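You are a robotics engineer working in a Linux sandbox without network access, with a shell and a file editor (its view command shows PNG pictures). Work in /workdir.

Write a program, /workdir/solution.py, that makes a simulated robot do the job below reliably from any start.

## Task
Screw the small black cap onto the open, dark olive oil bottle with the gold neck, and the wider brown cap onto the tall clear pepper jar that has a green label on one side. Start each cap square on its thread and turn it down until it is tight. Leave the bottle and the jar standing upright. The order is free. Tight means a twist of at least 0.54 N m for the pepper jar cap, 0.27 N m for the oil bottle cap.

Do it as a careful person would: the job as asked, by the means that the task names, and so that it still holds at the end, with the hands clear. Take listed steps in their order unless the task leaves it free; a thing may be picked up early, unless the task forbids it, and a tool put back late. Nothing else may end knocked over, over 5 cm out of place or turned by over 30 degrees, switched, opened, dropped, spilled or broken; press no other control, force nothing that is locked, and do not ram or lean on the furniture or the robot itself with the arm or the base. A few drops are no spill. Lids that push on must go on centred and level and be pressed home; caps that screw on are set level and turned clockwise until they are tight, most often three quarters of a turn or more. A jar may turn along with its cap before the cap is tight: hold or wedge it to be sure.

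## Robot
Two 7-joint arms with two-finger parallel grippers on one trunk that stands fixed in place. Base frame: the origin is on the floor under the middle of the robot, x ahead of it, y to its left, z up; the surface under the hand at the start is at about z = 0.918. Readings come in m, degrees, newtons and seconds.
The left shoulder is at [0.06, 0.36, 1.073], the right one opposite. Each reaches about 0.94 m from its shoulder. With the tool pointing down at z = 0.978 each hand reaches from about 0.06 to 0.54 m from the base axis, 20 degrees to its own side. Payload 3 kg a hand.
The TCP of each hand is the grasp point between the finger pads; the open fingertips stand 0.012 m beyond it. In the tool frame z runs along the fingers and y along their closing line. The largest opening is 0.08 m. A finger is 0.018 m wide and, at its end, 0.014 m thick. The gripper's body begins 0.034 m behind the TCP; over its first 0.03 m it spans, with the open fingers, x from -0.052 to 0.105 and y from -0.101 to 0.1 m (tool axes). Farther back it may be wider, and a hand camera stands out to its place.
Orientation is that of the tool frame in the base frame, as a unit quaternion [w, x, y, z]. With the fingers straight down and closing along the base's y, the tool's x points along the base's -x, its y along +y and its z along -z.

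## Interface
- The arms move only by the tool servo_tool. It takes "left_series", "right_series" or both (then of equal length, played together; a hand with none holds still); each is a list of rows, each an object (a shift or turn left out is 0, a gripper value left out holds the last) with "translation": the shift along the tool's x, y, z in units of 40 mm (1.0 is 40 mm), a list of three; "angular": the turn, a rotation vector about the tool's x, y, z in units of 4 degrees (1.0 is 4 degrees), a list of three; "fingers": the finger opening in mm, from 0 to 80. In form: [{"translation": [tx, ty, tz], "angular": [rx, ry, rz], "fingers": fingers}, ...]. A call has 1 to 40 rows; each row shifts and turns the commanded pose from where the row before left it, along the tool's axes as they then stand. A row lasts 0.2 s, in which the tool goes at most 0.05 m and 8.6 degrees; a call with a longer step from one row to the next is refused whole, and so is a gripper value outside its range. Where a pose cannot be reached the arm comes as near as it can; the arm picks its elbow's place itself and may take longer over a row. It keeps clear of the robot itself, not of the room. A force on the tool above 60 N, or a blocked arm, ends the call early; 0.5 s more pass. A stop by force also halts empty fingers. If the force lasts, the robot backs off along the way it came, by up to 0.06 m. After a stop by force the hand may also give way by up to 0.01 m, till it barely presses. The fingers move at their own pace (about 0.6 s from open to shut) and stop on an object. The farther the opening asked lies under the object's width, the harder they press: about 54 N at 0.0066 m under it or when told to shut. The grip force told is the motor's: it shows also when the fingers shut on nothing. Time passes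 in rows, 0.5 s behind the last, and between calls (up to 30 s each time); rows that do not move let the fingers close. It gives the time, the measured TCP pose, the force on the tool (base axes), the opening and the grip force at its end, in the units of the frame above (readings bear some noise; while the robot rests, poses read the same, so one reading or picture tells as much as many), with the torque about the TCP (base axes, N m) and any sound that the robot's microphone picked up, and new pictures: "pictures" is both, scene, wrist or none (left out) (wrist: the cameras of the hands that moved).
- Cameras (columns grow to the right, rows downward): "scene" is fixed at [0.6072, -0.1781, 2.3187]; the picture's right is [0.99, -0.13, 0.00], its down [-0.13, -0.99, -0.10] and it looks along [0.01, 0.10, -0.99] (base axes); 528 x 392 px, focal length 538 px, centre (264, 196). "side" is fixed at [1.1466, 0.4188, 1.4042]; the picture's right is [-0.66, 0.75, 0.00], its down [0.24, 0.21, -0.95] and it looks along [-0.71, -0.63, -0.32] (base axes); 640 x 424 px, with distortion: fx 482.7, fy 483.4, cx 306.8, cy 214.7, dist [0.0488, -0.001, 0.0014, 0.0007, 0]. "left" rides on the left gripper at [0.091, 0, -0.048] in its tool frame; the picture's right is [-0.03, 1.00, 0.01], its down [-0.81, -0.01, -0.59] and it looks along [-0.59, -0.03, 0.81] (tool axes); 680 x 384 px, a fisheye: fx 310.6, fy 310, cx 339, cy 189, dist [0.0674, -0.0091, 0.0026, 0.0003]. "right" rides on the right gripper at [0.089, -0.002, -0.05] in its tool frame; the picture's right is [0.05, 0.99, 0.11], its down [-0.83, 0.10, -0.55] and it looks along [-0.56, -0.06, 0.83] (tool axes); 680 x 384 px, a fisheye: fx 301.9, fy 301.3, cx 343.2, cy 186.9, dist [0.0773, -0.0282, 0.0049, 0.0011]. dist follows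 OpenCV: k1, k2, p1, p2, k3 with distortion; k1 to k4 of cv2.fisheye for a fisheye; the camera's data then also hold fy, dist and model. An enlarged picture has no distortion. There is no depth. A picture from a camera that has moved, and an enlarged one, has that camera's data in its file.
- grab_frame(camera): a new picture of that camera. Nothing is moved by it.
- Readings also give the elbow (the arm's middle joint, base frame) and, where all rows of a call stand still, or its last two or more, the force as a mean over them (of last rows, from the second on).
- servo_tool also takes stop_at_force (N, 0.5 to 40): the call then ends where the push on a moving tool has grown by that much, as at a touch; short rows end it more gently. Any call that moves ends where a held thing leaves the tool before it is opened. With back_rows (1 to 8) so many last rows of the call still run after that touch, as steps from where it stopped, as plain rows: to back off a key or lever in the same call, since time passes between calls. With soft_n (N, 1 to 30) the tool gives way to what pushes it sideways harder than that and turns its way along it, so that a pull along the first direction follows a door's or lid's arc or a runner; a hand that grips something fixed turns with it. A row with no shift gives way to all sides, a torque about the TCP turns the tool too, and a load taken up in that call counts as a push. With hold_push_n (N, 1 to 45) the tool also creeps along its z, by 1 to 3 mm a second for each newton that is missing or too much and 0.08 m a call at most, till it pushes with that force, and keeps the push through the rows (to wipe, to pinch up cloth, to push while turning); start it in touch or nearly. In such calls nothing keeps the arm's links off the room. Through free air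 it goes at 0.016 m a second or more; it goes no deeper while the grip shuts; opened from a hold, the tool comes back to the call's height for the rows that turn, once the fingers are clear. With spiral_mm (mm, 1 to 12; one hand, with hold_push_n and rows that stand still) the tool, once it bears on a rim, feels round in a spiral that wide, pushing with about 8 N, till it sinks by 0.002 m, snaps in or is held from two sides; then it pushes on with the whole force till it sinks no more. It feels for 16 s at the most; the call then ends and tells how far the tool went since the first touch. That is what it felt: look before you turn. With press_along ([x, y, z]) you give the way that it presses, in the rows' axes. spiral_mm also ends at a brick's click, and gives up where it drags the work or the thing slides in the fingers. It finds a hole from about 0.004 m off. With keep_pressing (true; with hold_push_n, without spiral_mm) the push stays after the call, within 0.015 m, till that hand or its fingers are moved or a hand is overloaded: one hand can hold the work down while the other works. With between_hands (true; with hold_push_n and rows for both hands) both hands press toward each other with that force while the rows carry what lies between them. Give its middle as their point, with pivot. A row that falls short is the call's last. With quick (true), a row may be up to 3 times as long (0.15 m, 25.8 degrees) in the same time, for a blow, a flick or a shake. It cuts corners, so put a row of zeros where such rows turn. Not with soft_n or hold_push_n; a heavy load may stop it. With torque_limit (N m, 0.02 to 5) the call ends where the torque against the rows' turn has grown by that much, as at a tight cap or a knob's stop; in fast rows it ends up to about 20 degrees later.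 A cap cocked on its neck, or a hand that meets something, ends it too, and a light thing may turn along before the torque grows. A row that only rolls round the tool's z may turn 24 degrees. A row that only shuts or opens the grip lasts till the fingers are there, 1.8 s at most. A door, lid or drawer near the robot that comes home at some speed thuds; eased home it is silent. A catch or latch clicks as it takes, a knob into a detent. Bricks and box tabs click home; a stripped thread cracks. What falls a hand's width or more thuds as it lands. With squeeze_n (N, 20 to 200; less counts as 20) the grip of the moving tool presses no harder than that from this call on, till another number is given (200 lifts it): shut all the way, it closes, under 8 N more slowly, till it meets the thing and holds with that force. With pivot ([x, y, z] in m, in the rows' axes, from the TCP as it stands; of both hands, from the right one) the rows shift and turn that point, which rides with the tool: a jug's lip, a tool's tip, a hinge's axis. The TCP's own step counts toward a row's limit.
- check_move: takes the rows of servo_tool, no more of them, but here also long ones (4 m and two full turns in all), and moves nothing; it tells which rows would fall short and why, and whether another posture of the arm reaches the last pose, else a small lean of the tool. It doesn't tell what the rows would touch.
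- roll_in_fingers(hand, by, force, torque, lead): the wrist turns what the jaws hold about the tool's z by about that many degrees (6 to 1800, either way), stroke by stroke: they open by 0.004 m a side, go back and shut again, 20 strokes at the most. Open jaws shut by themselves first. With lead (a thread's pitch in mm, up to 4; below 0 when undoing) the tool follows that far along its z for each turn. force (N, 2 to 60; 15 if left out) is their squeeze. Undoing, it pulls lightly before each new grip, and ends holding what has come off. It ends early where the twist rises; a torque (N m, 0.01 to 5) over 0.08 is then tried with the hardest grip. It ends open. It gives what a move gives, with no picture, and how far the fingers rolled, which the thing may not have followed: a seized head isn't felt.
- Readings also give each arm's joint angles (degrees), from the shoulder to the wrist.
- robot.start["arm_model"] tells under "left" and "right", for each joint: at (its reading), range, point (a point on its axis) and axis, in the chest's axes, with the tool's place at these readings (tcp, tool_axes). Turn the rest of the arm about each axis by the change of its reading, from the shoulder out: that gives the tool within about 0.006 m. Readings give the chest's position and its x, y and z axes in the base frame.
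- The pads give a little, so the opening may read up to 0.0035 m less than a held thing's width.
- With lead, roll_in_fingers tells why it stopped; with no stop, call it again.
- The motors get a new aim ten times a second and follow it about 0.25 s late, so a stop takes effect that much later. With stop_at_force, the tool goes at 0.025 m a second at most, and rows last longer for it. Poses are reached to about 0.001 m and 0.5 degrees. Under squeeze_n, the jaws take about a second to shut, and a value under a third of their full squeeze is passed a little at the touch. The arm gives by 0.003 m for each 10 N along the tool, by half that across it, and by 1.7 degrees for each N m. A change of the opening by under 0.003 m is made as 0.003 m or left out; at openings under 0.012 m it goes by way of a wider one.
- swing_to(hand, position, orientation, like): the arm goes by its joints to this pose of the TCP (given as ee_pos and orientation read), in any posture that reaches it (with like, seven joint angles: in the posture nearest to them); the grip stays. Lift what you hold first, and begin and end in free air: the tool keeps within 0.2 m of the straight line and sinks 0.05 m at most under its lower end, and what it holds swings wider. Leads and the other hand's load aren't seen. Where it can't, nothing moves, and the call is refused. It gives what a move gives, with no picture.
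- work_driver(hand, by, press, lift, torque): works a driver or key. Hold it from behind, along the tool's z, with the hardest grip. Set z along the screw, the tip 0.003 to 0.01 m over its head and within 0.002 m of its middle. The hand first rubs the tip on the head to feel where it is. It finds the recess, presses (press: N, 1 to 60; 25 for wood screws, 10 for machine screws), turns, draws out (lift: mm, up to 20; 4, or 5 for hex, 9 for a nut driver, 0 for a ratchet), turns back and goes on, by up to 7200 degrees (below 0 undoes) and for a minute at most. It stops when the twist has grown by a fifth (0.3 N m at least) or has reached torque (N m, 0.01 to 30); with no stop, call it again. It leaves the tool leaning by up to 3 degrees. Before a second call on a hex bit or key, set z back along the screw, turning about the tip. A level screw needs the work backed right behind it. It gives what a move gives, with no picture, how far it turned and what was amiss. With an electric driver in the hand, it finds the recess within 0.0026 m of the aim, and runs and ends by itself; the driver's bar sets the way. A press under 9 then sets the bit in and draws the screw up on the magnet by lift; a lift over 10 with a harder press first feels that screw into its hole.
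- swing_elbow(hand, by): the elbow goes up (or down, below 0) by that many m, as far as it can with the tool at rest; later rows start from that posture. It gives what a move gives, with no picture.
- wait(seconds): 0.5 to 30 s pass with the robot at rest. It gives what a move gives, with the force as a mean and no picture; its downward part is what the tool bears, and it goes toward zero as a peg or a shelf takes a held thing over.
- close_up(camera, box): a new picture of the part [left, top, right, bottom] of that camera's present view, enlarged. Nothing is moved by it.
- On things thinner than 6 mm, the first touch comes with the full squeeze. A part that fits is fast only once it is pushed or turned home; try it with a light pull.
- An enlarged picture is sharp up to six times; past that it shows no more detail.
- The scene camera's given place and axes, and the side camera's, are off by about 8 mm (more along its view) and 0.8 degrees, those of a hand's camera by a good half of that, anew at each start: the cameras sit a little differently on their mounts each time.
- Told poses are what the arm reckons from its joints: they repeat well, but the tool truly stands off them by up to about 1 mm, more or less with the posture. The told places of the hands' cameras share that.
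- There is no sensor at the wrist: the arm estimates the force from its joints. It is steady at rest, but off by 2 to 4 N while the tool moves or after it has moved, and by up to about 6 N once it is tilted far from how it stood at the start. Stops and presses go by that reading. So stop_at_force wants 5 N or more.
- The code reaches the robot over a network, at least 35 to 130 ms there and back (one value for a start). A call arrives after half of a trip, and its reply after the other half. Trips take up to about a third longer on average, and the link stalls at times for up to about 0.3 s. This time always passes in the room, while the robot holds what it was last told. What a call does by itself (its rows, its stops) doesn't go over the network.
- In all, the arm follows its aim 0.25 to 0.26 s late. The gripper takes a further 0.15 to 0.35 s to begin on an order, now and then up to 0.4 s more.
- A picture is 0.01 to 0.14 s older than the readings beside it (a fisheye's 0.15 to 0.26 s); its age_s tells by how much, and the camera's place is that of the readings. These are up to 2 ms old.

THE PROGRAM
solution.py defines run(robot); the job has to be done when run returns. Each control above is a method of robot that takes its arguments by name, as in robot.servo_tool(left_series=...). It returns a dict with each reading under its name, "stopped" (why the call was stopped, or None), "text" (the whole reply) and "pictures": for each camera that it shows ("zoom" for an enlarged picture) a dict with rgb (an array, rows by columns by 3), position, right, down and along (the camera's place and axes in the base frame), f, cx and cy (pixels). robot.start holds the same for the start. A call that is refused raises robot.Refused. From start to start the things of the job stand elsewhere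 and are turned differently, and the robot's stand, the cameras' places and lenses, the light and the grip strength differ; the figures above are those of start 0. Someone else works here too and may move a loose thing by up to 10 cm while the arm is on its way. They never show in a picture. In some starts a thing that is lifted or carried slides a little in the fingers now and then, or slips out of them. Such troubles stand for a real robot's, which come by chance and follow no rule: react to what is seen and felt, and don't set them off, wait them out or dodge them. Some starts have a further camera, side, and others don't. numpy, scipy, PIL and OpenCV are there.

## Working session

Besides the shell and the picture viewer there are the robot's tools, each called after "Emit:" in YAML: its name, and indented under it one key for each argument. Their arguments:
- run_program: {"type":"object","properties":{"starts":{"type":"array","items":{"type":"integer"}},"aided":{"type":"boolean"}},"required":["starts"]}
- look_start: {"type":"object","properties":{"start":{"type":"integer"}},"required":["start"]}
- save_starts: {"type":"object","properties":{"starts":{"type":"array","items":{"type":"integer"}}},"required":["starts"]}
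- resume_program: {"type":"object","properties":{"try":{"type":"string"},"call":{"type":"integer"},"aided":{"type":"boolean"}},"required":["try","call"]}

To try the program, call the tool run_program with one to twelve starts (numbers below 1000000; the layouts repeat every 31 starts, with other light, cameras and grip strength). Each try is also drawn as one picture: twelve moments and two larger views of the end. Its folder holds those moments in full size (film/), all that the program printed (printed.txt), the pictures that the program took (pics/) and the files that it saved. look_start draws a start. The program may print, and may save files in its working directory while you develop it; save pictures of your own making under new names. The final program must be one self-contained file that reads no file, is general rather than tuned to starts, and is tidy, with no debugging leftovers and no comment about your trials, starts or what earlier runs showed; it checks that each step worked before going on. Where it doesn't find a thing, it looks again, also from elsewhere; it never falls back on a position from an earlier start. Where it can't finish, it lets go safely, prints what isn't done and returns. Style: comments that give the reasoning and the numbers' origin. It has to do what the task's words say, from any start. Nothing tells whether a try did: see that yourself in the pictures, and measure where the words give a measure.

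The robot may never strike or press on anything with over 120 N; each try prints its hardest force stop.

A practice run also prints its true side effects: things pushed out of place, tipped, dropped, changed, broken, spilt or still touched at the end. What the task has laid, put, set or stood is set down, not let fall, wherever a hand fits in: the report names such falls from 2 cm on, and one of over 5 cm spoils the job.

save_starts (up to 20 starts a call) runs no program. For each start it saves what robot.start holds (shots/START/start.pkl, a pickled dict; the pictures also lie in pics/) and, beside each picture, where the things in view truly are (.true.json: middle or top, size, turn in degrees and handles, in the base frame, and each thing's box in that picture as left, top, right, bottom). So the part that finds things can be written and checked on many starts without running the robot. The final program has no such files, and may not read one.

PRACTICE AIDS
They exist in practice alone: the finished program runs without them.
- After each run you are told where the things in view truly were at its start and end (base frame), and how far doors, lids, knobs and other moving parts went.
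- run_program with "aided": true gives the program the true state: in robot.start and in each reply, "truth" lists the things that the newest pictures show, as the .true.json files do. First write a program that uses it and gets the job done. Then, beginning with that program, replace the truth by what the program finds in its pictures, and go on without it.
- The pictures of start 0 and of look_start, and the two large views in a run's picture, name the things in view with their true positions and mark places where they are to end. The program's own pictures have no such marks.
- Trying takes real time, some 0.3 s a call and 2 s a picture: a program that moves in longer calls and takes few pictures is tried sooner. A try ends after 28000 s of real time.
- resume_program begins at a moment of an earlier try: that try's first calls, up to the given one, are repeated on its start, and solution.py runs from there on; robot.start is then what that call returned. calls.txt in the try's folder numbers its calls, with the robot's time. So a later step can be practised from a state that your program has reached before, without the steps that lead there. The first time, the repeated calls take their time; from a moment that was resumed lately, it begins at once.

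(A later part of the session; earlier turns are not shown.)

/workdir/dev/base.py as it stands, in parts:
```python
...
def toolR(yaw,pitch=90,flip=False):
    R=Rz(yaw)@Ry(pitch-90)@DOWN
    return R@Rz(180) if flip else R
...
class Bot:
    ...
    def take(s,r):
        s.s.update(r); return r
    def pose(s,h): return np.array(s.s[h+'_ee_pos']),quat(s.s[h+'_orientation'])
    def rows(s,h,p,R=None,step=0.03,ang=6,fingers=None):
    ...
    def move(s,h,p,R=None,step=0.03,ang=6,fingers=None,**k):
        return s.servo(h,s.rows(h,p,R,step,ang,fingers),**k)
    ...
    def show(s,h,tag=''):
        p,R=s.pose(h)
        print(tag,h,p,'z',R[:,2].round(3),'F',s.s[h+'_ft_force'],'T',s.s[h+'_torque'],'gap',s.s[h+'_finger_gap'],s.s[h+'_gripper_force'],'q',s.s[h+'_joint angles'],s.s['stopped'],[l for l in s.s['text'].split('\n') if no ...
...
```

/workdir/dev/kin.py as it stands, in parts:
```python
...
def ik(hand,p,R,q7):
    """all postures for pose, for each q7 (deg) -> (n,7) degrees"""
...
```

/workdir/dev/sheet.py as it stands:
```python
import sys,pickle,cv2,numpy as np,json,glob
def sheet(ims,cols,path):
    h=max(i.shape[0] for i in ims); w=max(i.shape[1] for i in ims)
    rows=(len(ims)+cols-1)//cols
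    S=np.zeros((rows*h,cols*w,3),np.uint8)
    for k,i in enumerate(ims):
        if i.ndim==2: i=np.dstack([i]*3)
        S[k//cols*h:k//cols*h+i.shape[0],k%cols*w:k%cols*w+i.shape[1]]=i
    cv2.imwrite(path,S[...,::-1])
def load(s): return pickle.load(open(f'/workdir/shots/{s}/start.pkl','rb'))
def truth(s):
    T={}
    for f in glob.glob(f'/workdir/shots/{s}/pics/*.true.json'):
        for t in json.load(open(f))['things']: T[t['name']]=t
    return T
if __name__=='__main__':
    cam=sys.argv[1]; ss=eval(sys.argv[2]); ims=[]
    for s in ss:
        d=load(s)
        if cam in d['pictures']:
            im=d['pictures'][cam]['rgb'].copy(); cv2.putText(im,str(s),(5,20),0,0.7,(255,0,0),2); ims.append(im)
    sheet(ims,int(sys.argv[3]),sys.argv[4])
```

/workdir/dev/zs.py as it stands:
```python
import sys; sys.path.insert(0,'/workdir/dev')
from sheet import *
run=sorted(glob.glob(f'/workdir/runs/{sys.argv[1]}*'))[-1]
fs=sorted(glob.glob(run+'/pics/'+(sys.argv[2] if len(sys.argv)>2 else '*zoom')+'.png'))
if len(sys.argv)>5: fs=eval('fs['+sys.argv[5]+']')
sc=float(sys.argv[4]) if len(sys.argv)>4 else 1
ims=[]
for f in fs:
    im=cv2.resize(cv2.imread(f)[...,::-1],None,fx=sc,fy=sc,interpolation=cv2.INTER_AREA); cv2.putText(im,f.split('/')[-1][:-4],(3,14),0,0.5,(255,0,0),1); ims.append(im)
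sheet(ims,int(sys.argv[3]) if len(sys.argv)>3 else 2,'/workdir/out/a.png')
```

```bash
cd /workdir
cat > dev/e8.py <<'E'
STATIONS=[((0.30,0.46,1.42),(0.30,-0.08,1.42)),((0.30,0.27,1.50),(0.30,-0.27,1.50)),((0.30,0.08,1.42),(0.30,-0.46,1.42)),
 ((0.43,0.04,1.40),(0.47,-0.46,1.40)),((0.57,0.17,1.37),(0.60,-0.32,1.37)),((0.44,0.25,1.47),(0.44,-0.25,1.47)),((0.60,0.32,1.37),(0.57,-0.17,1.37)),((0.47,0.46,1.40),(0.43,-0.04,1.40))]
def aimed(h,p,A):
    p=np.array(p,float); R=toolR(0)
    for i in range(4):
        d=A-(p+R@[0.091,0,-0.048]); e=A-p+[0.12,0,0]
        yaw=np.clip(np.degrees(np.arctan2(e[1],e[0])),-80,80); pitch=min(95,36+np.degrees(np.arctan2(-d[2],np.hypot(*d[:2])))); R=toolR(yaw,pitch)
    while not (ik(h,p,R,np.arange(-200,110,5))[:,3]>45).any():
        pitch-=3; R=toolR(yaw,pitch); p[0]-=0.005
    return p,R
def run(robot):
    b=Bot(robot)
    T={t['name']:t for t in b.s['truth']}
    A=np.array([0.62,0.05,1.0])
    up=[{'translation':[0,0,-1]}]
    b.take(robot.servo_tool(left_series=b.rows('left',[*b.pose('left')[0][:2]*[0.9,1],1.4],step=1)[:1]and[{'translation':[0.3,0,-(1.4-b.pose('left')[0][2])/0.16]}]*4,right_series=[{'translation':[0.3,0,-(1.4-b.pose('right')[0][2])/0.16]}]*4))
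    out=[dict(robot.start)]
    for k,st in enumerate(STATIONS):
        if k==3: A[:2]=(np.array(T['olive oil bottle']['centre'][:2])+T['pepper jar']['centre'][:2]+np.array([0.7,0.08]))/3
        order=('left','right') if k in(0,5,6,7) else ('right','left')
        for h in order:
            p,R=aimed(h,st[h=='right'],A); b.move(h,p,R,step=0.04)
            if b.s['stopped'] or 'reach' in b.s['text']: b.show(h)
        b.take(robot.servo_tool(left_series=[{}],right_series=[{}],pictures='wrist'))
        out.append(dict(b.s))
    pickle.dump(out,open('survey.pkl','wb'))
E
cat dev/base.py dev/kin.py dev/e8.py > solution.py
```

```text
(no output)
```

Emit:
run_program:
  starts: [20,25]
  aided: true

```text
start 20: the program ran to its end; ended at 38 s after 25 calls; force stops 0; side effects: none; picture: runs/013_start20/film.png
truly, at the start (base frame, m): olive oil bottle middle [0.502, 0.016, 1.044], turned 140.0 degrees; pepper jar middle [0.545, -0.121, 1.021], turned 33.0 degrees; vinegar bottle cap middle [0.491, -0.256, 1.183], turned -165.0 degrees; paper bag middle [0.503, -0.251, 1.055]; vinegar bottle middle [0.491, -0.256, 1.057], turned -165.0 degrees; paper towel roll middle [0.373, -0.474, 1.091], turned -81.0 degrees; oil bottle cap middle [0.647, 0.153, 0.932], turned -67.0 degrees
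truly, at the end (base frame, m): olive oil bottle middle [0.502, 0.016, 1.044], turned 140.0 degrees; pepper jar middle [0.545, -0.121, 1.021], turned 33.0 degrees; vinegar bottle cap middle [0.491, -0.256, 1.183], turned -165.0 degrees; paper bag middle [0.503, -0.251, 1.055]; vinegar bottle middle [0.491, -0.256, 1.057], turned -165.0 degrees; salt jar clasp middle [0.677, 0.41, 1.008], turned to 0.0 degrees (shut 0.0, open 100.0)
truly, parts that move: salt jar clasp turns from 0 (shut) to 100 (open) degrees: 0 at the start, 0 to 0 on the way, 0 at the end; salt jar lid turns from 0 (shut) to 125 (open) degrees: -0 at the start, -0 to -0 on the way, -0 at the end

start 25: the program ran to its end; ended at 42 s after 25 calls; force stops 0; side effects: none; picture: runs/013_start25/film.png
truly, at the start (base frame, m): olive oil bottle middle [0.678, 0.312, 1.026], turned -87.0 degrees; pepper jar middle [0.667, 0.409, 1.003], turned 4.0 degrees; squash end middle [0.499, 0.344, 0.956], turned 51.0 degrees; squash half middle [0.498, 0.238, 0.977], turned 61.0 degrees; squash half middle [0.364, 0.203, 0.985], turned 55.0 degrees; squash end middle [0.563, 0.327, 0.955], turned 13.0 degrees; ice cream scoop middle [0.405, 0.08, 0.96], turned 38.0 degrees; glass lid middle [0.419, -0.343, 1.018], turned -170.0 degrees; carving board middle [0.435, 0.14, 0.925], turned 98.0 degrees
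truly, at the end (base frame, m): olive oil bottle middle [0.678, 0.312, 1.026], turned -87.0 degrees; pepper jar middle [0.667, 0.409, 1.003], turned 4.0 degrees
truly, parts that move: salt jar lid turns from 0 (shut) to 125 (open) degrees: -0 at the start, -0 to -0 on the way, -0 at the end
```

```bash
cd /workdir; ls runs/013*; python dev/zs.py 014 '*t' 4 0.6 2:
```

```text
runs/013_start20:
calls.txt
film
film.png
pics
printed.txt
solution.py
survey.pkl

runs/013_start25:
calls.txt
film
film.png
pics
printed.txt
solution.py
survey.pklTraceback (most recent call last):
  File "/workdir/dev/zs.py", line 3, in <module>
    run=sorted(glob.glob(f'/workdir/runs/{sys.argv[1]}*'))[-1]
        ~~~~~~~~~~~~~~~~~~~~~~~~~~~~~~~~~~~~~~~~~~~~~~~~~~^^^^
IndexError: list index out of range
```

View /workdir/out/a.png

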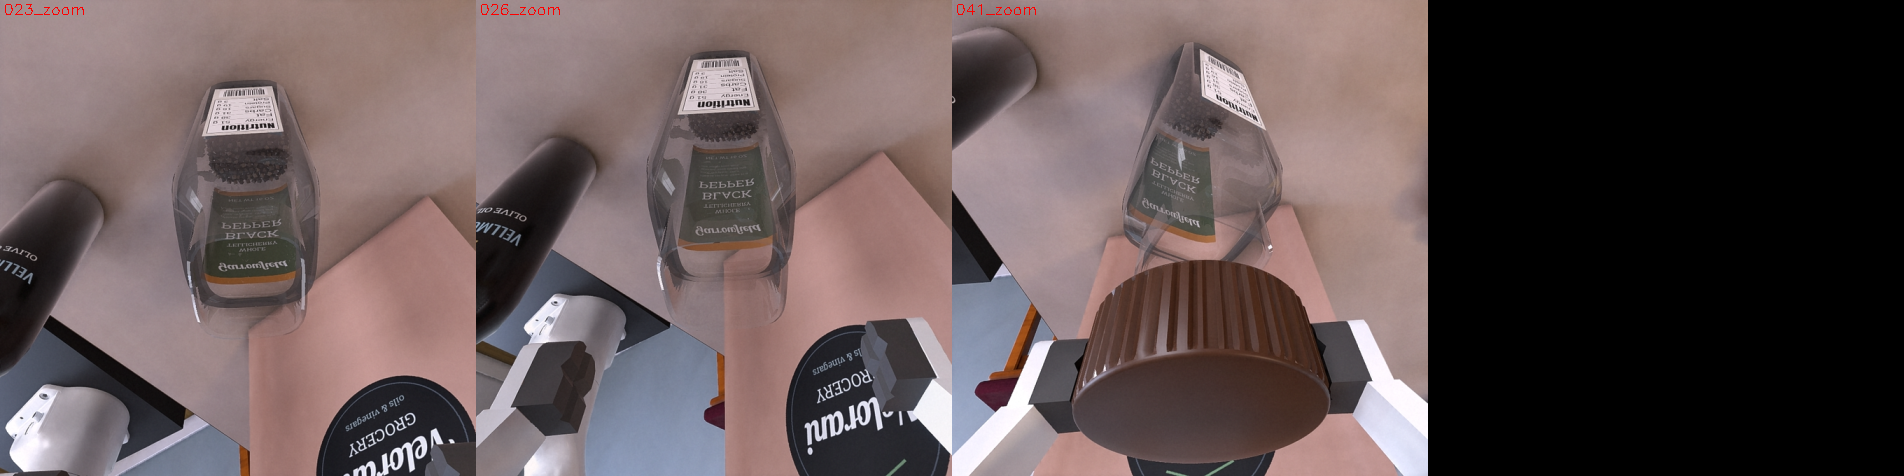

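```bash
cd /workdir; sed -i '2a import os; os.path.exists("/workdir/out/a.png") and os.remove("/workdir/out/a.png")' dev/zs.py; python dev/zs.py 013_start20 '*t' 4 0.55 2:
```

```text
(no output)
```

View /workdir/out/a.png

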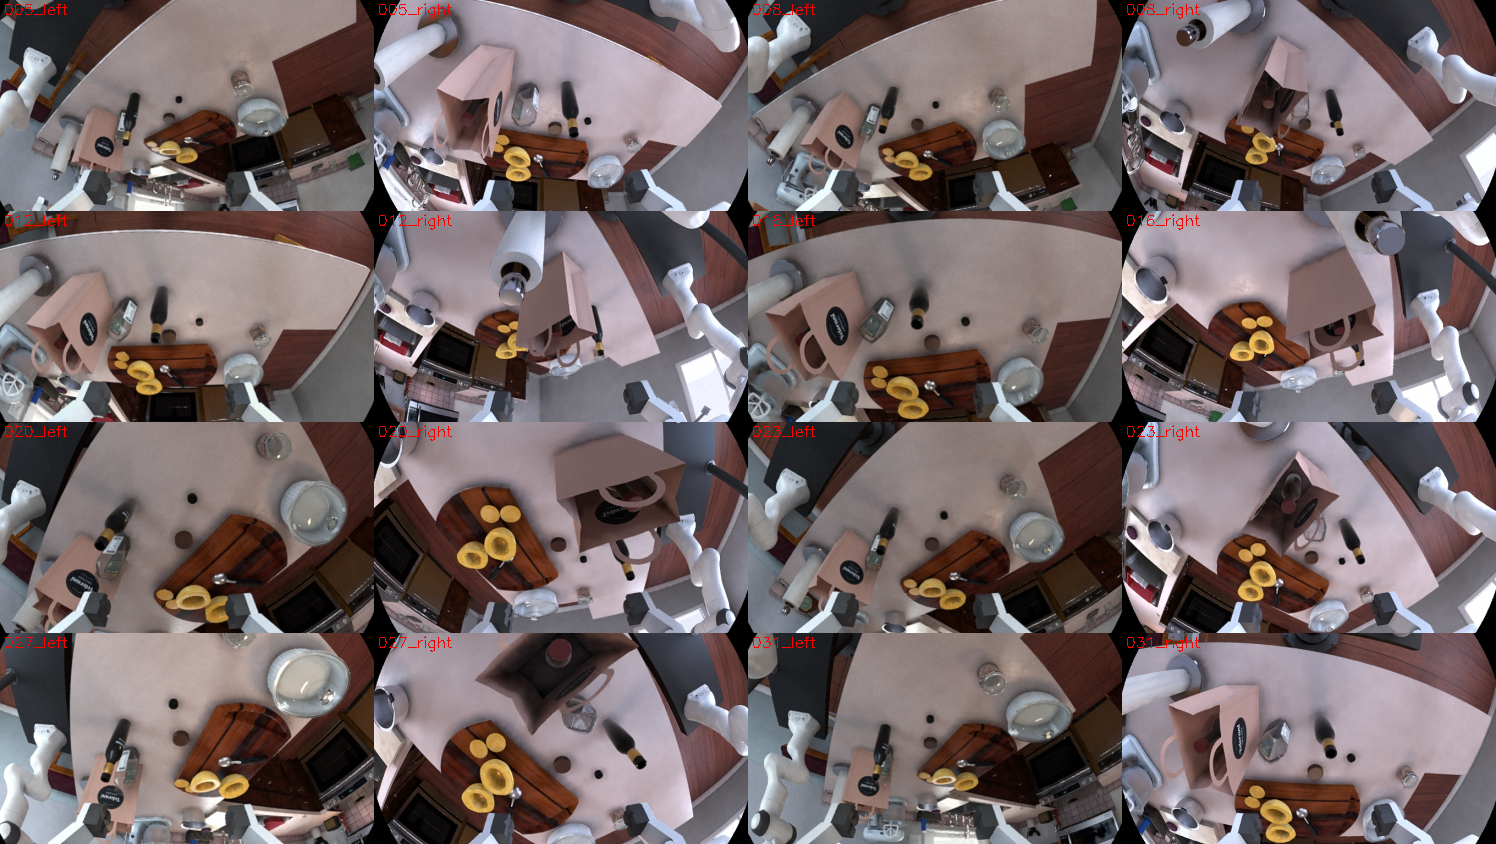

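```bash
cd /workdir; cat > dev/e8.py <<'E'
ST=[(0.30,0.46,1.42,-25,78),(0.30,0.27,1.50,-15,88),(0.30,0.08,1.42,0,75),(0.43,0.04,1.40,35,85),(0.56,0.17,1.37,10,85),(0.44,0.25,1.47,-35,86),(0.62,0.32,1.37,-55,80),(0.47,0.46,1.40,-30,95)]
PAIR=[2,1,0,7,6,5,4,3]
def run(robot):
    b=Bot(robot)
    b.take(robot.servo_tool(left_series=[{'translation':[0.3,0,-(1.4-b.pose('left')[0][2])/0.16]}]*4,right_series=[{'translation':[0.3,0,-(1.4-b.pose('right')[0][2])/0.16]}]*4))
    out=[dict(robot.start)]
    for k in range(8):
        order=('left','right') if k in(0,5,6,7,4) else ('right','left')
        for h in order:
            x,y,z,yaw,pitch=ST[k if h=='left' else PAIR[k]]; s=1 if h=='left' else -1
            b.move(h,[x,s*y,z],toolR(s*yaw,pitch),step=0.04)
            if b.s['stopped'] or 'reach' in b.s['text']: b.show(h)
        b.take(robot.servo_tool(left_series=[{}],right_series=[{}],pictures='wrist'))
        out.append(dict(b.s))
    pickle.dump(out,open('survey.pkl','wb'))
E
cat dev/base.py dev/kin.py dev/e8.py > solution.py; python - <<'E'
exec(open('/workdir/solution.py').read())
for x,y,z,a,p in ST: print(ik('left',[x,y,z],toolR(a,p),np.arange(-200,110,3))[:,3].max(initial=0))
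E
```

```text
105.83214868307729
77.27501566842291
97.60206778757689
72.47492989037966
74.59462699648975
71.26979752031156
70.71260643163008
80.95205461106792
```

Emit:
run_program:
  starts: [0,1,3,4,5,6,7,8,10,12,14,17]
  aided: true

```text
start 0: the program ran to its end; ended at 37 s after 25 calls; force stops 0; side effects: none; picture: runs/014_start0/film.png
truly, at the start (base frame, m): olive oil bottle middle [0.527, -0.195, 1.04], turned 125.0 degrees; pepper jar middle [0.792, -0.124, 1.017], turned 151.0 degrees; vinegar bottle cap middle [0.646, -0.301, 1.179], turned -153.0 degrees; paper bag middle [0.657, -0.294, 1.051]; vinegar bottle middle [0.646, -0.301, 1.053], turned -153.0 degrees; oil bottle cap middle [0.668, 0.094, 0.928], turned -32.0 degrees; salt jar clasp middle [0.723, 0.36, 1.004], turned to 0.0 degrees (shut 0.0, open 100.0); salt jar lid middle [0.753, 0.39, 0.999], turned to -0.0 degrees (shut 0.0, open 125.0)
truly, at the end (base frame, m): olive oil bottle middle [0.527, -0.195, 1.04], turned 125.0 degrees; pepper jar middle [0.792, -0.124, 1.017], turned 151.0 degrees; vinegar bottle cap middle [0.646, -0.301, 1.179], turned -153.0 degrees
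truly, parts that move: salt jar clasp turns from 0 (shut) to 100 (open) degrees: 0 at the start, 0 to 0 on the way, 0 at the end; salt jar lid turns from 0 (shut) to 125 (open) degrees: -0 at the start, -0 to -0 on the way, -0 at the end

start 1: the program ran to its end; ended at 37 s after 25 calls; force stops 0; side effects: none; picture: runs/014_start1/film.png
truly, at the start (base frame, m): olive oil bottle middle [0.433, 0.085, 1.026], turned 43.0 degrees; pepper jar middle [0.676, -0.071, 1.003], turned 0.0 degrees; vinegar bottle cap middle [0.553, -0.223, 1.165], turned -156.0 degrees; paper bag middle [0.564, -0.216, 1.037]; vinegar bottle middle [0.553, -0.222, 1.038], turned -156.0 degrees; salt jar clasp middle [0.648, 0.445, 0.99], turned to 0.0 degrees (shut 0.0, open 100.0); oil bottle cap middle [0.616, 0.168, 0.914], turned -102.0 degrees; salt jar lid middle [0.69, 0.455, 0.984], turned to -0.0 degrees (shut 0.0, open 125.0)
truly, at the end (base frame, m): olive oil bottle middle [0.433, 0.085, 1.026], turned 43.0 degrees; pepper jar middle [0.676, -0.071, 1.003], turned 0.0 degrees; vinegar bottle cap middle [0.553, -0.223, 1.165], turned -156.0 degrees; paper bag middle [0.564, -0.216, 1.037]; vinegar bottle middle [0.553, -0.222, 1.038], turned -156.0 degrees; salt jar clasp middle [0.648, 0.445, 0.99], turned to 0.0 degrees (shut 0.0, open 100.0)
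truly, parts that move: salt jar clasp turns from 0 (shut) to 100 (open) degrees: 0 at the start, 0 to 0 on the way, 0 at the end; salt jar lid turns from 0 (shut) to 125 (open) degrees: -0 at the start, -0 to -0 on the way, -0 at the end

start 3: the program ran to its end; ended at 39 s after 25 calls; force stops 0; side effects: none; picture: runs/014_start3/film.png
truly, at the start (base frame, m): olive oil bottle middle [0.386, -0.099, 1.026], turned -124.0 degrees; pepper jar middle [0.519, -0.039, 1.003], turned 14.0 degrees; vinegar bottle cap middle [0.47, -0.312, 1.166], turned -153.0 degrees; paper bag middle [0.481, -0.305, 1.038]; vinegar bottle middle [0.47, -0.312, 1.039], turned -153.0 degrees; paper towel roll middle [0.401, -0.527, 1.085], turned -123.0 degrees; salt jar clasp middle [0.557, 0.385, 0.991], turned to 0.0 degrees (shut 0.0, open 100.0); salt jar lid middle [0.596, 0.368, 0.985], turned to -0.0 degrees (shut 0.0, open 125.0); oil bottle cap middle [0.564, 0.1, 0.914], turned -86.0 degrees; squash end middle [0.756, -0.198, 0.955], turned -163.0 degrees
truly, at the end (base frame, m): olive oil bottle middle [0.386, -0.099, 1.026], turned -124.0 degrees; pepper jar middle [0.519, -0.039, 1.003], turned 14.0 degrees; vinegar bottle cap middle [0.47, -0.312, 1.166], turned -153.0 degrees; salt jar clasp middle [0.557, 0.385, 0.991], turned to 0.0 degrees (shut 0.0, open 100.0); salt jar lid middle [0.596, 0.368, 0.985], turned to -0.0 degrees (shut 0.0, open 125.0)
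truly, parts that move: salt jar clasp turns from 0 (shut) to 100 (open) degrees: 0 at the start, 0 to 0 on the way, 0 at the end; salt jar lid turns from 0 (shut) to 125 (open) degrees: -0 at the start, -0 to -0 on the way, -0 at the end

start 4: the program ran to its end; ended at 40 s after 25 calls; force stops 0; side effects: none; picture: runs/014_start4/film.png
truly, at the start (base frame, m): olive oil bottle middle [0.96, 0.197, 1.045], turned 11.0 degrees; pepper jar middle [0.737, 0.361, 1.022], turned -131.0 degrees; squash half middle [0.411, 0.186, 1.005], turned 55.0 degrees; squash half middle [0.546, 0.218, 0.997], turned 61.0 degrees; squash end middle [0.549, 0.324, 0.974], turned 51.0 degrees; ice cream scoop middle [0.451, 0.062, 0.979], turned 37.0 degrees
truly, at the end (base frame, m): olive oil bottle middle [0.96, 0.197, 1.045], turned 11.0 degrees; pepper jar middle [0.737, 0.361, 1.022], turned -131.0 degrees; ice cream scoop middle [0.451, 0.062, 0.979], turned 37.0 degrees
truly, parts that move: salt jar lid turns from 0 (shut) to 125 (open) degrees: -0 at the start, -0 to -0 on the way, -0 at the end; salt jar clasp turns from 0 (shut) to 100 (open) degrees: 0 at the start, 0 to 0 on the way, 0 at the end

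start 5: the program ran to its end; ended at 40 s after 25 calls; force stops 0; side effects: none; picture: runs/014_start5/film.png
truly, at the start (base frame, m): olive oil bottle middle [0.367, -0.061, 1.028], turned 81.0 degrees; pepper jar middle [0.719, -0.171, 1.005], turned -169.0 degrees; vinegar bottle cap middle [0.53, -0.311, 1.167], turned -166.0 degrees; paper bag middle [0.542, -0.306, 1.039]; vinegar bottle middle [0.53, -0.311, 1.04], turned -166.0 degrees; paper towel roll middle [0.474, -0.576, 1.079], turned -88.0 degrees; paper towel stand middle [0.473, -0.575, 1.078], turned -58.0 degrees; squash end middle [0.834, -0.262, 0.957], turned -176.0 degrees
truly, at the end (base frame, m): olive oil bottle middle [0.367, -0.061, 1.028], turned 81.0 degrees; pepper jar middle [0.719, -0.171, 1.005], turned -169.0 degrees; vinegar bottle cap middle [0.53, -0.311, 1.167], turned -166.0 degrees
truly, parts that move: salt jar lid turns from 0 (shut) to 125 (open) degrees: -0 at the start, -0 to -0 on the way, -0 at the end; salt jar clasp turns from 0 (shut) to 100 (open) degrees: 0 at the start, 0 to 0 on the way, 0 at the end

start 6: the program ran to its end; ended at 42 s after 25 calls; force stops 0; side effects: none; picture: runs/014_start6/film.png
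truly, at the start (base frame, m): olive oil bottle middle [0.471, -0.044, 1.039], turned -28.0 degrees; pepper jar middle [0.593, -0.141, 1.016], turned -112.0 degrees; vinegar bottle cap middle [0.522, -0.276, 1.178], turned -157.0 degrees; paper bag middle [0.533, -0.27, 1.05]; vinegar bottle middle [0.522, -0.276, 1.052], turned -157.0 degrees; paper towel roll middle [0.496, -0.489, 1.092], turned -158.0 degrees; paper towel stand middle [0.497, -0.489, 1.101], turned -128.0 degrees
truly, at the end (base frame, m): olive oil bottle middle [0.471, -0.044, 1.039], turned -28.0 degrees; pepper jar middle [0.593, -0.141, 1.016], turned -112.0 degrees; vinegar bottle cap middle [0.522, -0.276, 1.178], turned -157.0 degrees; paper bag middle [0.533, -0.27, 1.05]
truly, parts that move: salt jar lid turns from 0 (shut) to 125 (open) degrees: -0 at the start, -0 to -0 on the way, -0 at the end; salt jar clasp turns from 0 (shut) to 100 (open) degrees: 0 at the start, 0 to 0 on the way, 0 at the end

start 7: the program ran to its end; ended at 37 s after 25 calls; force stops 0; side effects: none; picture: runs/014_start7/film.png
truly, at the start (base frame, m): olive oil bottle middle [0.944, 0.227, 1.034], turned 149.0 degrees; pepper jar middle [0.644, 0.594, 1.011], turned -82.0 degrees; squash end middle [0.499, 0.391, 0.963], turned 54.0 degrees; squash half middle [0.502, 0.285, 0.986], turned 64.0 degrees; squash half middle [0.369, 0.245, 0.989], turned 58.0 degrees; squash end middle [0.564, 0.376, 0.962], turned 16.0 degrees; ice cream scoop middle [0.416, 0.123, 0.967], turned 40.0 degrees; glass lid middle [0.458, -0.301, 1.02], turned -174.0 degrees; carving board middle [0.442, 0.184, 0.932], turned 100.0 degrees
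truly, at the end (base frame, m): olive oil bottle middle [0.944, 0.227, 1.034], turned 149.0 degrees; pepper jar middle [0.644, 0.594, 1.011], turned -82.0 degrees; squash end middle [0.499, 0.391, 0.963], turned 54.0 degrees; vinegar bottle cap middle [0.852, 0.486, 1.173], turned 26.0 degrees; squash half middle [0.502, 0.285, 0.986], turned 64.0 degrees
truly, parts that move: salt jar lid turns from 0 (shut) to 125 (open) degrees: -0 at the start, -0 to -0 on the way, -0 at the end; salt jar clasp turns from 0 (shut) to 100 (open) degrees: 0 at the start, 0 to 0 on the way, 0 at the end

start 8: the program ran to its end; ended at 38 s after 25 calls; force stops 0; side effects: none; picture: runs/014_start8/film.png
truly, at the start (base frame, m): olive oil bottle middle [0.692, 0.548, 1.031], turned -20.0 degrees; pepper jar middle [0.808, 0.311, 1.008], turned 36.0 degrees; glass lid middle [0.445, -0.212, 1.013], turned -166.0 degrees; ice cream scoop middle [0.399, 0.188, 0.965], turned 37.0 degrees; salt jar lid middle [0.723, -0.145, 0.989], turned to -0.0 degrees (shut 0.0, open 125.0); casserole dish middle [0.445, -0.212, 0.948], turned -166.0 degrees; squash half middle [0.36, 0.313, 0.986], turned 54.0 degrees; squash end middle [0.498, 0.45, 0.96], turned 50.0 degrees; squash half middle [0.495, 0.344, 0.983], turned 60.0 degrees; salt jar clasp middle [0.752, -0.177, 0.995], turned to 0.0 degrees (shut 0.0, open 100.0); carving board middle [0.429, 0.247, 0.929], turned 97.0 degrees
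truly, at the end (base frame, m): olive oil bottle middle [0.692, 0.548, 1.031], turned -20.0 degrees; pepper jar middle [0.808, 0.311, 1.008], turned 36.0 degrees; glass lid middle [0.445, -0.212, 1.013], turned -166.0 degrees; squash half middle [0.495, 0.344, 0.983], turned 60.0 degrees; squash end middle [0.498, 0.45, 0.96], turned 50.0 degrees; squash end middle [0.562, 0.432, 0.959], turned 12.0 degrees
truly, parts that move: salt jar lid turns from 0 (shut) to 125 (open) degrees: -0 at the start, -0 to -0 on the way, -0 at the end; salt jar clasp turns from 0 (shut) to 100 (open) degrees: 0 at the start, 0 to 0 on the way, 0 at the end

start 10: the program ran to its end; ended at 41 s after 25 calls; force stops 0; side effects: none; picture: runs/014_start10/film.png
truly, at the start (base frame, m): olive oil bottle middle [0.916, 0.109, 1.031], turned -40.0 degrees; pepper jar middle [0.826, 0.23, 1.008], turned -146.0 degrees
truly, at the end (base frame, m): olive oil bottle middle [0.916, 0.109, 1.031], turned -40.0 degrees; pepper jar middle [0.826, 0.23, 1.008], turned -146.0 degrees
truly, parts that move: salt jar clasp turns from 0 (shut) to 100 (open) degrees: 0 at the start, 0 to 0 on the way, 0 at the end

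start 12: the program ran to its end; ended at 45 s after 25 calls; force stops 0; side effects: none; picture: runs/014_start12/film.png
truly, at the start (base frame, m): olive oil bottle middle [0.835, 0.192, 1.036], turned 105.0 degrees; pepper jar middle [0.734, 0.198, 1.013], turned 143.0 degrees; squash half middle [0.396, 0.167, 0.993], turned 51.0 degrees; squash half middle [0.533, 0.191, 0.987], turned 57.0 degrees; squash end middle [0.542, 0.297, 0.965], turned 47.0 degrees; ice cream scoop middle [0.428, 0.041, 0.97], turned 33.0 degrees; glass lid middle [0.462, -0.373, 1.018], turned -145.0 degrees; squash end middle [0.605, 0.274, 0.964], turned 9.0 degrees
truly, at the end (base frame, m): olive oil bottle middle [0.835, 0.192, 1.036], turned 105.0 degrees; pepper jar middle [0.734, 0.198, 1.013], turned 143.0 degrees; ice cream scoop middle [0.428, 0.041, 0.97], turned 33.0 degrees
truly, parts that move: salt jar clasp turns from 0 (shut) to 100 (open) degrees: 0 at the start, 0 to 0 on the way, 0 at the end; salt jar lid turns from 0 (shut) to 125 (open) degrees: -0 at the start, -0 to -0 on the way, -0 at the end

start 14: the program ran to its end; ended at 38 s after 25 calls; force stops 0; side effects: none; picture: runs/014_start14/film.png
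truly, at the start (base frame, m): olive oil bottle middle [0.882, 0.143, 1.028], turned 12.0 degrees; pepper jar middle [0.746, 0.445, 1.005], turned -88.0 degrees; squash half middle [0.533, 0.209, 0.98], turned 57.0 degrees; squash half middle [0.396, 0.186, 0.985], turned 51.0 degrees; squash end middle [0.543, 0.315, 0.958], turned 47.0 degrees; squash end middle [0.605, 0.292, 0.956], turned 9.0 degrees; salt jar lid middle [0.665, -0.253, 0.987], turned to -0.0 degrees (shut 0.0, open 125.0); salt jar clasp middle [0.703, -0.233, 0.993], turned to 0.0 degrees (shut 0.0, open 100.0); carving board middle [0.461, 0.117, 0.927], turned 93.0 degrees; glass lid middle [0.403, -0.363, 1.018], turned -174.0 degrees; ice cream scoop middle [0.427, 0.06, 0.962], turned 33.0 degrees; salt jar middle [0.665, -0.254, 0.943], turned 119.0 degrees
truly, at the end (base frame, m): olive oil bottle middle [0.882, 0.143, 1.028], turned 12.0 degrees; pepper jar middle [0.746, 0.445, 1.005], turned -88.0 degrees; ice cream scoop middle [0.427, 0.06, 0.962], turned 33.0 degrees
truly, parts that move: salt jar lid turns from 0 (shut) to 125 (open) degrees: -0 at the start, -0 to -0 on the way, -0 at the end; salt jar clasp turns from 0 (shut) to 100 (open) degrees: 0 at the start, 0 to 0 on the way, 0 at the end

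start 17: the program ran to its end; ended at 41 s after 25 calls; force stops 0; side effects: none; picture: runs/014_start17/film.png
truly, at the start (base frame, m): olive oil bottle middle [0.726, -0.16, 1.032], turned -154.0 degrees; pepper jar middle [0.857, 0.029, 1.009], turned -46.0 degrees; salt jar clasp middle [0.6, 0.479, 0.996], turned to 0.0 degrees (shut 0.0, open 100.0)
truly, at the end (base frame, m): olive oil bottle middle [0.726, -0.16, 1.032], turned -154.0 degrees; pepper jar middle [0.857, 0.029, 1.009], turned -46.0 degrees; salt jar clasp middle [0.6, 0.479, 0.996], turned to 0.0 degrees (shut 0.0, open 100.0); salt jar lid middle [0.603, 0.521, 0.991], turned to -0.0 degrees (shut 0.0, open 125.0)
truly, parts that move: salt jar clasp turns from 0 (shut) to 100 (open) degrees: 0 at the start, 0 to 0 on the way, 0 at the end; salt jar lid turns from 0 (shut) to 125 (open) degrees: -0 at the start, -0 to -0 on the way, -0 at the end
```

Emit:
run_program:
  starts: [18,19,20,21,22,24,25,27,29,2,9,11]
  aided: true

```text
start 18: the program ran to its end; ended at 39 s after 25 calls; force stops 0; side effects: none; picture: runs/015_start18/film.png
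truly, at the start (base frame, m): olive oil bottle middle [0.887, 0.155, 1.038], turned -142.0 degrees; pepper jar middle [0.752, 0.483, 1.015], turned -100.0 degrees; ice cream scoop middle [0.459, 0.046, 0.972], turned 36.0 degrees; squash end middle [0.56, 0.307, 0.967], turned 50.0 degrees; squash end middle [0.624, 0.288, 0.966], turned 12.0 degrees; squash half middle [0.556, 0.201, 0.99], turned 60.0 degrees; glass lid middle [0.458, -0.346, 1.025], turned 173.0 degrees; squash half middle [0.42, 0.17, 0.995], turned 54.0 degrees; carving board middle [0.489, 0.105, 0.936], turned 96.0 degrees; vinegar bottle cap middle [0.918, 0.378, 1.177], turned 22.0 degrees; salt jar lid middle [0.763, -0.233, 0.996], turned to -0.0 degrees (shut 0.0, open 125.0); casserole dish middle [0.458, -0.346, 0.957], turned 173.0 degrees
truly, at the end (base frame, m): olive oil bottle middle [0.887, 0.155, 1.038], turned -142.0 degrees; pepper jar middle [0.752, 0.483, 1.015], turned -100.0 degrees; ice cream scoop middle [0.459, 0.046, 0.972], turned 36.0 degrees
truly, parts that move: salt jar lid turns from 0 (shut) to 125 (open) degrees: -0 at the start, -0 to -0 on the way, -0 at the end; salt jar clasp turns from 0 (shut) to 100 (open) degrees: 0 at the start, 0 to 0 on the way, 0 at the end

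start 19: the program ran to its end; ended at 41 s after 25 calls; force stops 0; side effects: none; picture: runs/015_start19/film.png
truly, at the start (base frame, m): olive oil bottle middle [0.583, 0.074, 1.031], turned 157.0 degrees; pepper jar middle [0.571, -0.105, 1.008], turned -128.0 degrees; vinegar bottle cap middle [0.557, -0.255, 1.17], turned -156.0 degrees; paper bag middle [0.568, -0.249, 1.042]; salt jar clasp middle [0.582, 0.393, 0.995], turned to 0.0 degrees (shut 0.0, open 100.0); salt jar lid middle [0.621, 0.375, 0.99], turned to -0.0 degrees (shut 0.0, open 125.0); vinegar bottle middle [0.557, -0.255, 1.044], turned -156.0 degrees; salt jar middle [0.621, 0.375, 0.946], turned -114.0 degrees; paper towel roll middle [0.473, -0.495, 1.081], turned -61.0 degrees; oil bottle cap middle [0.683, 0.15, 0.919], turned -76.0 degrees
truly, at the end (base frame, m): olive oil bottle middle [0.583, 0.074, 1.031], turned 157.0 degrees; pepper jar middle [0.571, -0.105, 1.008], turned -128.0 degrees; vinegar bottle cap middle [0.557, -0.255, 1.17], turned -156.0 degrees; salt jar clasp middle [0.582, 0.393, 0.995], turned to 0.0 degrees (shut 0.0, open 100.0); paper bag middle [0.568, -0.249, 1.042]; salt jar lid middle [0.621, 0.375, 0.99], turned to -0.0 degrees (shut 0.0, open 125.0)
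truly, parts that move: salt jar clasp turns from 0 (shut) to 100 (open) degrees: 0 at the start, 0 to 0 on the way, 0 at the end; salt jar lid turns from 0 (shut) to 125 (open) degrees: -0 at the start, -0 to -0 on the way, -0 at the end

start 20: the program ran to its end; ended at 39 s after 25 calls; force stops 0; side effects: none; picture: runs/015_start20/film.png
truly, at the start (base frame, m): olive oil bottle middle [0.502, 0.016, 1.044], turned 140.0 degrees; pepper jar middle [0.545, -0.121, 1.021], turned 33.0 degrees; vinegar bottle cap middle [0.491, -0.256, 1.183], turned -165.0 degrees; paper bag middle [0.503, -0.251, 1.055]; vinegar bottle middle [0.491, -0.256, 1.057], turned -165.0 degrees; paper towel roll middle [0.373, -0.474, 1.091], turned -81.0 degrees; oil bottle cap middle [0.647, 0.153, 0.932], turned -67.0 degrees
truly, at the end (base frame, m): olive oil bottle middle [0.502, 0.016, 1.044], turned 140.0 degrees; pepper jar middle [0.545, -0.121, 1.021], turned 33.0 degrees; vinegar bottle cap middle [0.491, -0.256, 1.183], turned -165.0 degrees; paper bag middle [0.503, -0.251, 1.055]; vinegar bottle middle [0.491, -0.256, 1.057], turned -165.0 degrees; salt jar clasp middle [0.677, 0.41, 1.008], turned to 0.0 degrees (shut 0.0, open 100.0)
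truly, parts that move: salt jar clasp turns from 0 (shut) to 100 (open) degrees: 0 at the start, 0 to 0 on the way, 0 at the end; salt jar lid turns from 0 (shut) to 125 (open) degrees: -0 at the start, -0 to -0 on the way, -0 at the end

start 21: the program ran to its end; ended at 38 s after 25 calls; force stops 0; side effects: none; picture: runs/015_start21/film.png
truly, at the start (base frame, m): olive oil bottle middle [0.908, 0.072, 1.037], turned -18.0 degrees; pepper jar middle [0.733, 0.243, 1.014], turned 134.0 degrees; squash end middle [0.551, 0.288, 0.966], turned 43.0 degrees; squash half middle [0.534, 0.184, 0.989], turned 53.0 degrees; squash end middle [0.612, 0.262, 0.966], turned 5.0 degrees; squash half middle [0.396, 0.169, 0.993], turned 47.0 degrees; vinegar bottle cap middle [0.915, 0.318, 1.176], turned 15.0 degrees; ice cream scoop middle [0.42, 0.04, 0.971], turned 30.0 degrees; glass lid middle [0.4, -0.349, 1.03], turned -164.0 degrees
truly, at the end (base frame, m): olive oil bottle middle [0.908, 0.072, 1.037], turned -18.0 degrees; pepper jar middle [0.733, 0.243, 1.014], turned 134.0 degrees; ice cream scoop middle [0.42, 0.04, 0.971], turned 30.0 degrees
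truly, parts that move: salt jar lid turns from 0 (shut) to 125 (open) degrees: -0 at the start, -0 to -0 on the way, -0 at the end; salt jar clasp turns from 0 (shut) to 100 (open) degrees: 0 at the start, 0 to 0 on the way, 0 at the end

start 22: the program ran to its end; ended at 39 s after 25 calls; force stops 0; side effects: none; picture: runs/015_start22/film.png
truly, at the start (base frame, m): olive oil bottle middle [0.676, 0.406, 1.032], turned -161.0 degrees; pepper jar middle [0.708, 0.293, 1.009], turned 75.0 degrees; squash end middle [0.515, 0.354, 0.962], turned 51.0 degrees; squash half middle [0.513, 0.248, 0.985], turned 61.0 degrees; ice cream scoop middle [0.419, 0.091, 0.966], turned 37.0 degrees; squash end middle [0.579, 0.336, 0.961], turned 13.0 degrees; squash half middle [0.378, 0.215, 0.991], turned 55.0 degrees; vinegar bottle cap middle [0.872, 0.432, 1.172], turned 23.0 degrees; carving board middle [0.448, 0.15, 0.931], turned 97.0 degrees
truly, at the end (base frame, m): olive oil bottle middle [0.676, 0.406, 1.032], turned -161.0 degrees; pepper jar middle [0.708, 0.293, 1.009], turned 75.0 degrees; squash end middle [0.515, 0.354, 0.962], turned 51.0 degrees
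truly, parts that move: salt jar lid turns from 0 (shut) to 125 (open) degrees: -0 at the start, -0 to -0 on the way, -0 at the end; salt jar clasp turns from 0 (shut) to 100 (open) degrees: 0 at the start, 0 to 0 on the way, 0 at the end

start 24: the program ran to its end; ended at 39 s after 25 calls; force stops 0; side effects: none; picture: runs/015_start24/film.png
truly, at the start (base frame, m): olive oil bottle middle [0.362, -0.086, 1.045], turned 110.0 degrees; pepper jar middle [0.686, -0.074, 1.022], turned 175.0 degrees; vinegar bottle cap middle [0.537, -0.207, 1.184], turned -162.0 degrees; paper bag middle [0.549, -0.201, 1.056]; vinegar bottle middle [0.537, -0.206, 1.058], turned -162.0 degrees; paper towel roll middle [0.498, -0.516, 1.1], turned -105.0 degrees
truly, at the end (base frame, m): olive oil bottle middle [0.362, -0.086, 1.045], turned 110.0 degrees; pepper jar middle [0.686, -0.074, 1.022], turned 175.0 degrees; vinegar bottle cap middle [0.537, -0.207, 1.184], turned -162.0 degrees; paper bag middle [0.549, -0.201, 1.056]; vinegar bottle middle [0.537, -0.206, 1.058], turned -162.0 degrees
truly, parts that move: salt jar clasp turns from 0 (shut) to 100 (open) degrees: 0 at the start, 0 to 0 on the way, 0 at the end; salt jar lid turns from 0 (shut) to 125 (open) degrees: -0 at the start, -0 to -0 on the way, -0 at the end

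start 25: the program ran to its end; ended at 39 s after 25 calls; force stops 0; side effects: none; picture: runs/015_start25/film.png
truly, at the start (base frame, m): olive oil bottle middle [0.678, 0.312, 1.026], turned -87.0 degrees; pepper jar middle [0.667, 0.409, 1.003], turned 4.0 degrees; squash end middle [0.499, 0.344, 0.956], turned 51.0 degrees; squash half middle [0.498, 0.238, 0.977], turned 61.0 degrees; squash half middle [0.364, 0.203, 0.985], turned 55.0 degrees; squash end middle [0.563, 0.327, 0.955], turned 13.0 degrees; ice cream scoop middle [0.405, 0.08, 0.96], turned 38.0 degrees; glass lid middle [0.419, -0.343, 1.018], turned -170.0 degrees; carving board middle [0.435, 0.14, 0.925], turned 98.0 degrees
truly, at the end (base frame, m): olive oil bottle middle [0.678, 0.312, 1.026], turned -87.0 degrees; pepper jar middle [0.667, 0.409, 1.003], turned 4.0 degrees
truly, parts that move: salt jar lid turns from 0 (shut) to 125 (open) degrees: -0 at the start, -0 to -0 on the way, -0 at the end; salt jar clasp turns from 0 (shut) to 100 (open) degrees: 0 at the start, 0 to 0 on the way, 0 at the end

start 27: the program ran to its end; ended at 38 s after 25 calls; force stops 0; side effects: none; picture: runs/015_start27/film.png
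truly, at the start (base frame, m): olive oil bottle middle [0.518, 0.172, 1.04], turned -164.0 degrees; pepper jar middle [0.464, -0.087, 1.017], turned -103.0 degrees; vinegar bottle cap middle [0.51, -0.233, 1.179], turned -162.0 degrees; paper bag middle [0.521, -0.227, 1.051]; vinegar bottle middle [0.51, -0.232, 1.052], turned -162.0 degrees; salt jar clasp middle [0.647, 0.386, 1.004], turned to 0.0 degrees (shut 0.0, open 100.0); salt jar lid middle [0.689, 0.384, 0.998], turned to -0.0 degrees (shut 0.0, open 125.0)
truly, at the end (base frame, m): olive oil bottle middle [0.518, 0.172, 1.04], turned -164.0 degrees; pepper jar middle [0.464, -0.087, 1.017], turned -103.0 degrees; vinegar bottle cap middle [0.51, -0.233, 1.179], turned -162.0 degrees; paper bag middle [0.521, -0.227, 1.051]; vinegar bottle middle [0.51, -0.232, 1.052], turned -162.0 degrees; salt jar clasp middle [0.647, 0.386, 1.004], turned to 0.0 degrees (shut 0.0, open 100.0)
truly, parts that move: salt jar clasp turns from 0 (shut) to 100 (open) degrees: 0 at the start, 0 to 0 on the way, 0 at the end; salt jar lid turns from 0 (shut) to 125 (open) degrees: -0 at the start, -0 to -0 on the way, -0 at the end

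start 29: the program ran to its end; ended at 38 s after 25 calls; force stops 0; side effects: none; picture: runs/015_start29/film.png
truly, at the start (base frame, m): olive oil bottle middle [0.46, 0.027, 1.04], turned -93.0 degrees; pepper jar middle [0.468, -0.174, 1.017], turned -135.0 degrees; vinegar bottle cap middle [0.483, -0.319, 1.179], turned -165.0 degrees; paper bag middle [0.495, -0.314, 1.051]; vinegar bottle middle [0.483, -0.318, 1.053], turned -165.0 degrees; paper towel roll middle [0.439, -0.6, 1.08], turned -125.0 degrees
truly, at the end (base frame, m): olive oil bottle middle [0.46, 0.027, 1.04], turned -93.0 degrees; pepper jar middle [0.468, -0.174, 1.017], turned -135.0 degrees; vinegar bottle cap middle [0.483, -0.319, 1.179], turned -165.0 degrees; salt jar clasp middle [0.649, 0.353, 1.004], turned to 0.0 degrees (shut 0.0, open 100.0)
truly, parts that move: salt jar clasp turns from 0 (shut) to 100 (open) degrees: 0 at the start, 0 to 0 on the way, 0 at the end; salt jar lid turns from 0 (shut) to 125 (open) degrees: -0 at the start, -0 to -0 on the way, -0 at the end

start 2: the program ran to its end; ended at 39 s after 25 calls; force stops 0; side effects: none; picture: runs/015_start2/film.png
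truly, at the start (base frame, m): olive oil bottle middle [0.452, -0.061, 1.029], turned 130.0 degrees; pepper jar middle [0.603, -0.095, 1.006], turned -32.0 degrees; vinegar bottle cap middle [0.588, -0.303, 1.168], turned -156.0 degrees; paper bag middle [0.599, -0.296, 1.04]; vinegar bottle middle [0.588, -0.302, 1.042], turned -156.0 degrees; paper towel roll middle [0.491, -0.62, 1.085], turned -160.0 degrees
truly, at the end (base frame, m): olive oil bottle middle [0.452, -0.061, 1.029], turned 130.0 degrees; pepper jar middle [0.603, -0.095, 1.006], turned -32.0 degrees; vinegar bottle cap middle [0.588, -0.303, 1.168], turned -156.0 degrees
truly, parts that move: salt jar clasp turns from 0 (shut) to 100 (open) degrees: 0 at the start, 0 to 0 on the way, 0 at the end; salt jar lid turns from 0 (shut) to 125 (open) degrees: -0 at the start, -0 to -0 on the way, -0 at the end

start 9: the program ran to its end; ended at 41 s after 25 calls; force stops 0; side effects: none; picture: runs/015_start9/film.png
truly, at the start (base frame, m): olive oil bottle middle [0.494, -0.048, 1.036], turned 112.0 degrees; pepper jar middle [0.575, -0.154, 1.013], turned 46.0 degrees; vinegar bottle cap middle [0.514, -0.312, 1.176], turned -164.0 degrees; paper bag middle [0.525, -0.307, 1.048]; vinegar bottle middle [0.514, -0.312, 1.049], turned -164.0 degrees; paper towel roll middle [0.473, -0.54, 1.089], turned 180.0 degrees; salt jar clasp middle [0.687, 0.392, 1.001], turned to 0.0 degrees (shut 0.0, open 100.0); salt jar lid middle [0.724, 0.372, 0.995], turned to -0.0 degrees (shut 0.0, open 125.0); paper towel stand middle [0.473, -0.539, 1.097], turned -150.0 degrees; oil bottle cap middle [0.618, 0.016, 0.924], turned -132.0 degrees; salt jar middle [0.725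, 0.371, 0.952], turned -118.0 degrees; squash end middle [0.816, -0.256, 0.965], turned -174.0 degrees; pepper jar cap middle [0.698, -0.023, 0.927], turned -153.0 degrees
truly, at the end (base frame, m): olive oil bottle middle [0.494, -0.048, 1.036], turned 112.0 degrees; pepper jar middle [0.575, -0.154, 1.013], turned 46.0 degrees; vinegar bottle cap middle [0.514, -0.312, 1.176], turned -164.0 degrees
truly, parts that move: salt jar clasp turns from 0 (shut) to 100 (open) degrees: 0 at the start, 0 to 0 on the way, 0 at the end; salt jar lid turns from 0 (shut) to 125 (open) degrees: -0 at the start, -0 to -0 on the way, -0 at the end

start 11: the program ran to its end; ended at 40 s after 25 calls; force stops 0; side effects: none; picture: runs/015_start11/film.png
truly, at the start (base frame, m): olive oil bottle middle [0.585, -0.133, 1.042], turned -47.0 degrees; pepper jar middle [0.672, -0.027, 1.019], turned 13.0 degrees; vinegar bottle cap middle [0.72, -0.203, 1.181], turned -161.0 degrees; paper bag middle [0.732, -0.197, 1.053]; vinegar bottle middle [0.72, -0.202, 1.054], turned -161.0 degrees
truly, at the end (base frame, m): olive oil bottle middle [0.585, -0.133, 1.042], turned -47.0 degrees; pepper jar middle [0.672, -0.027, 1.019], turned 13.0 degrees; vinegar bottle cap middle [0.72, -0.203, 1.181], turned -161.0 degrees
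```

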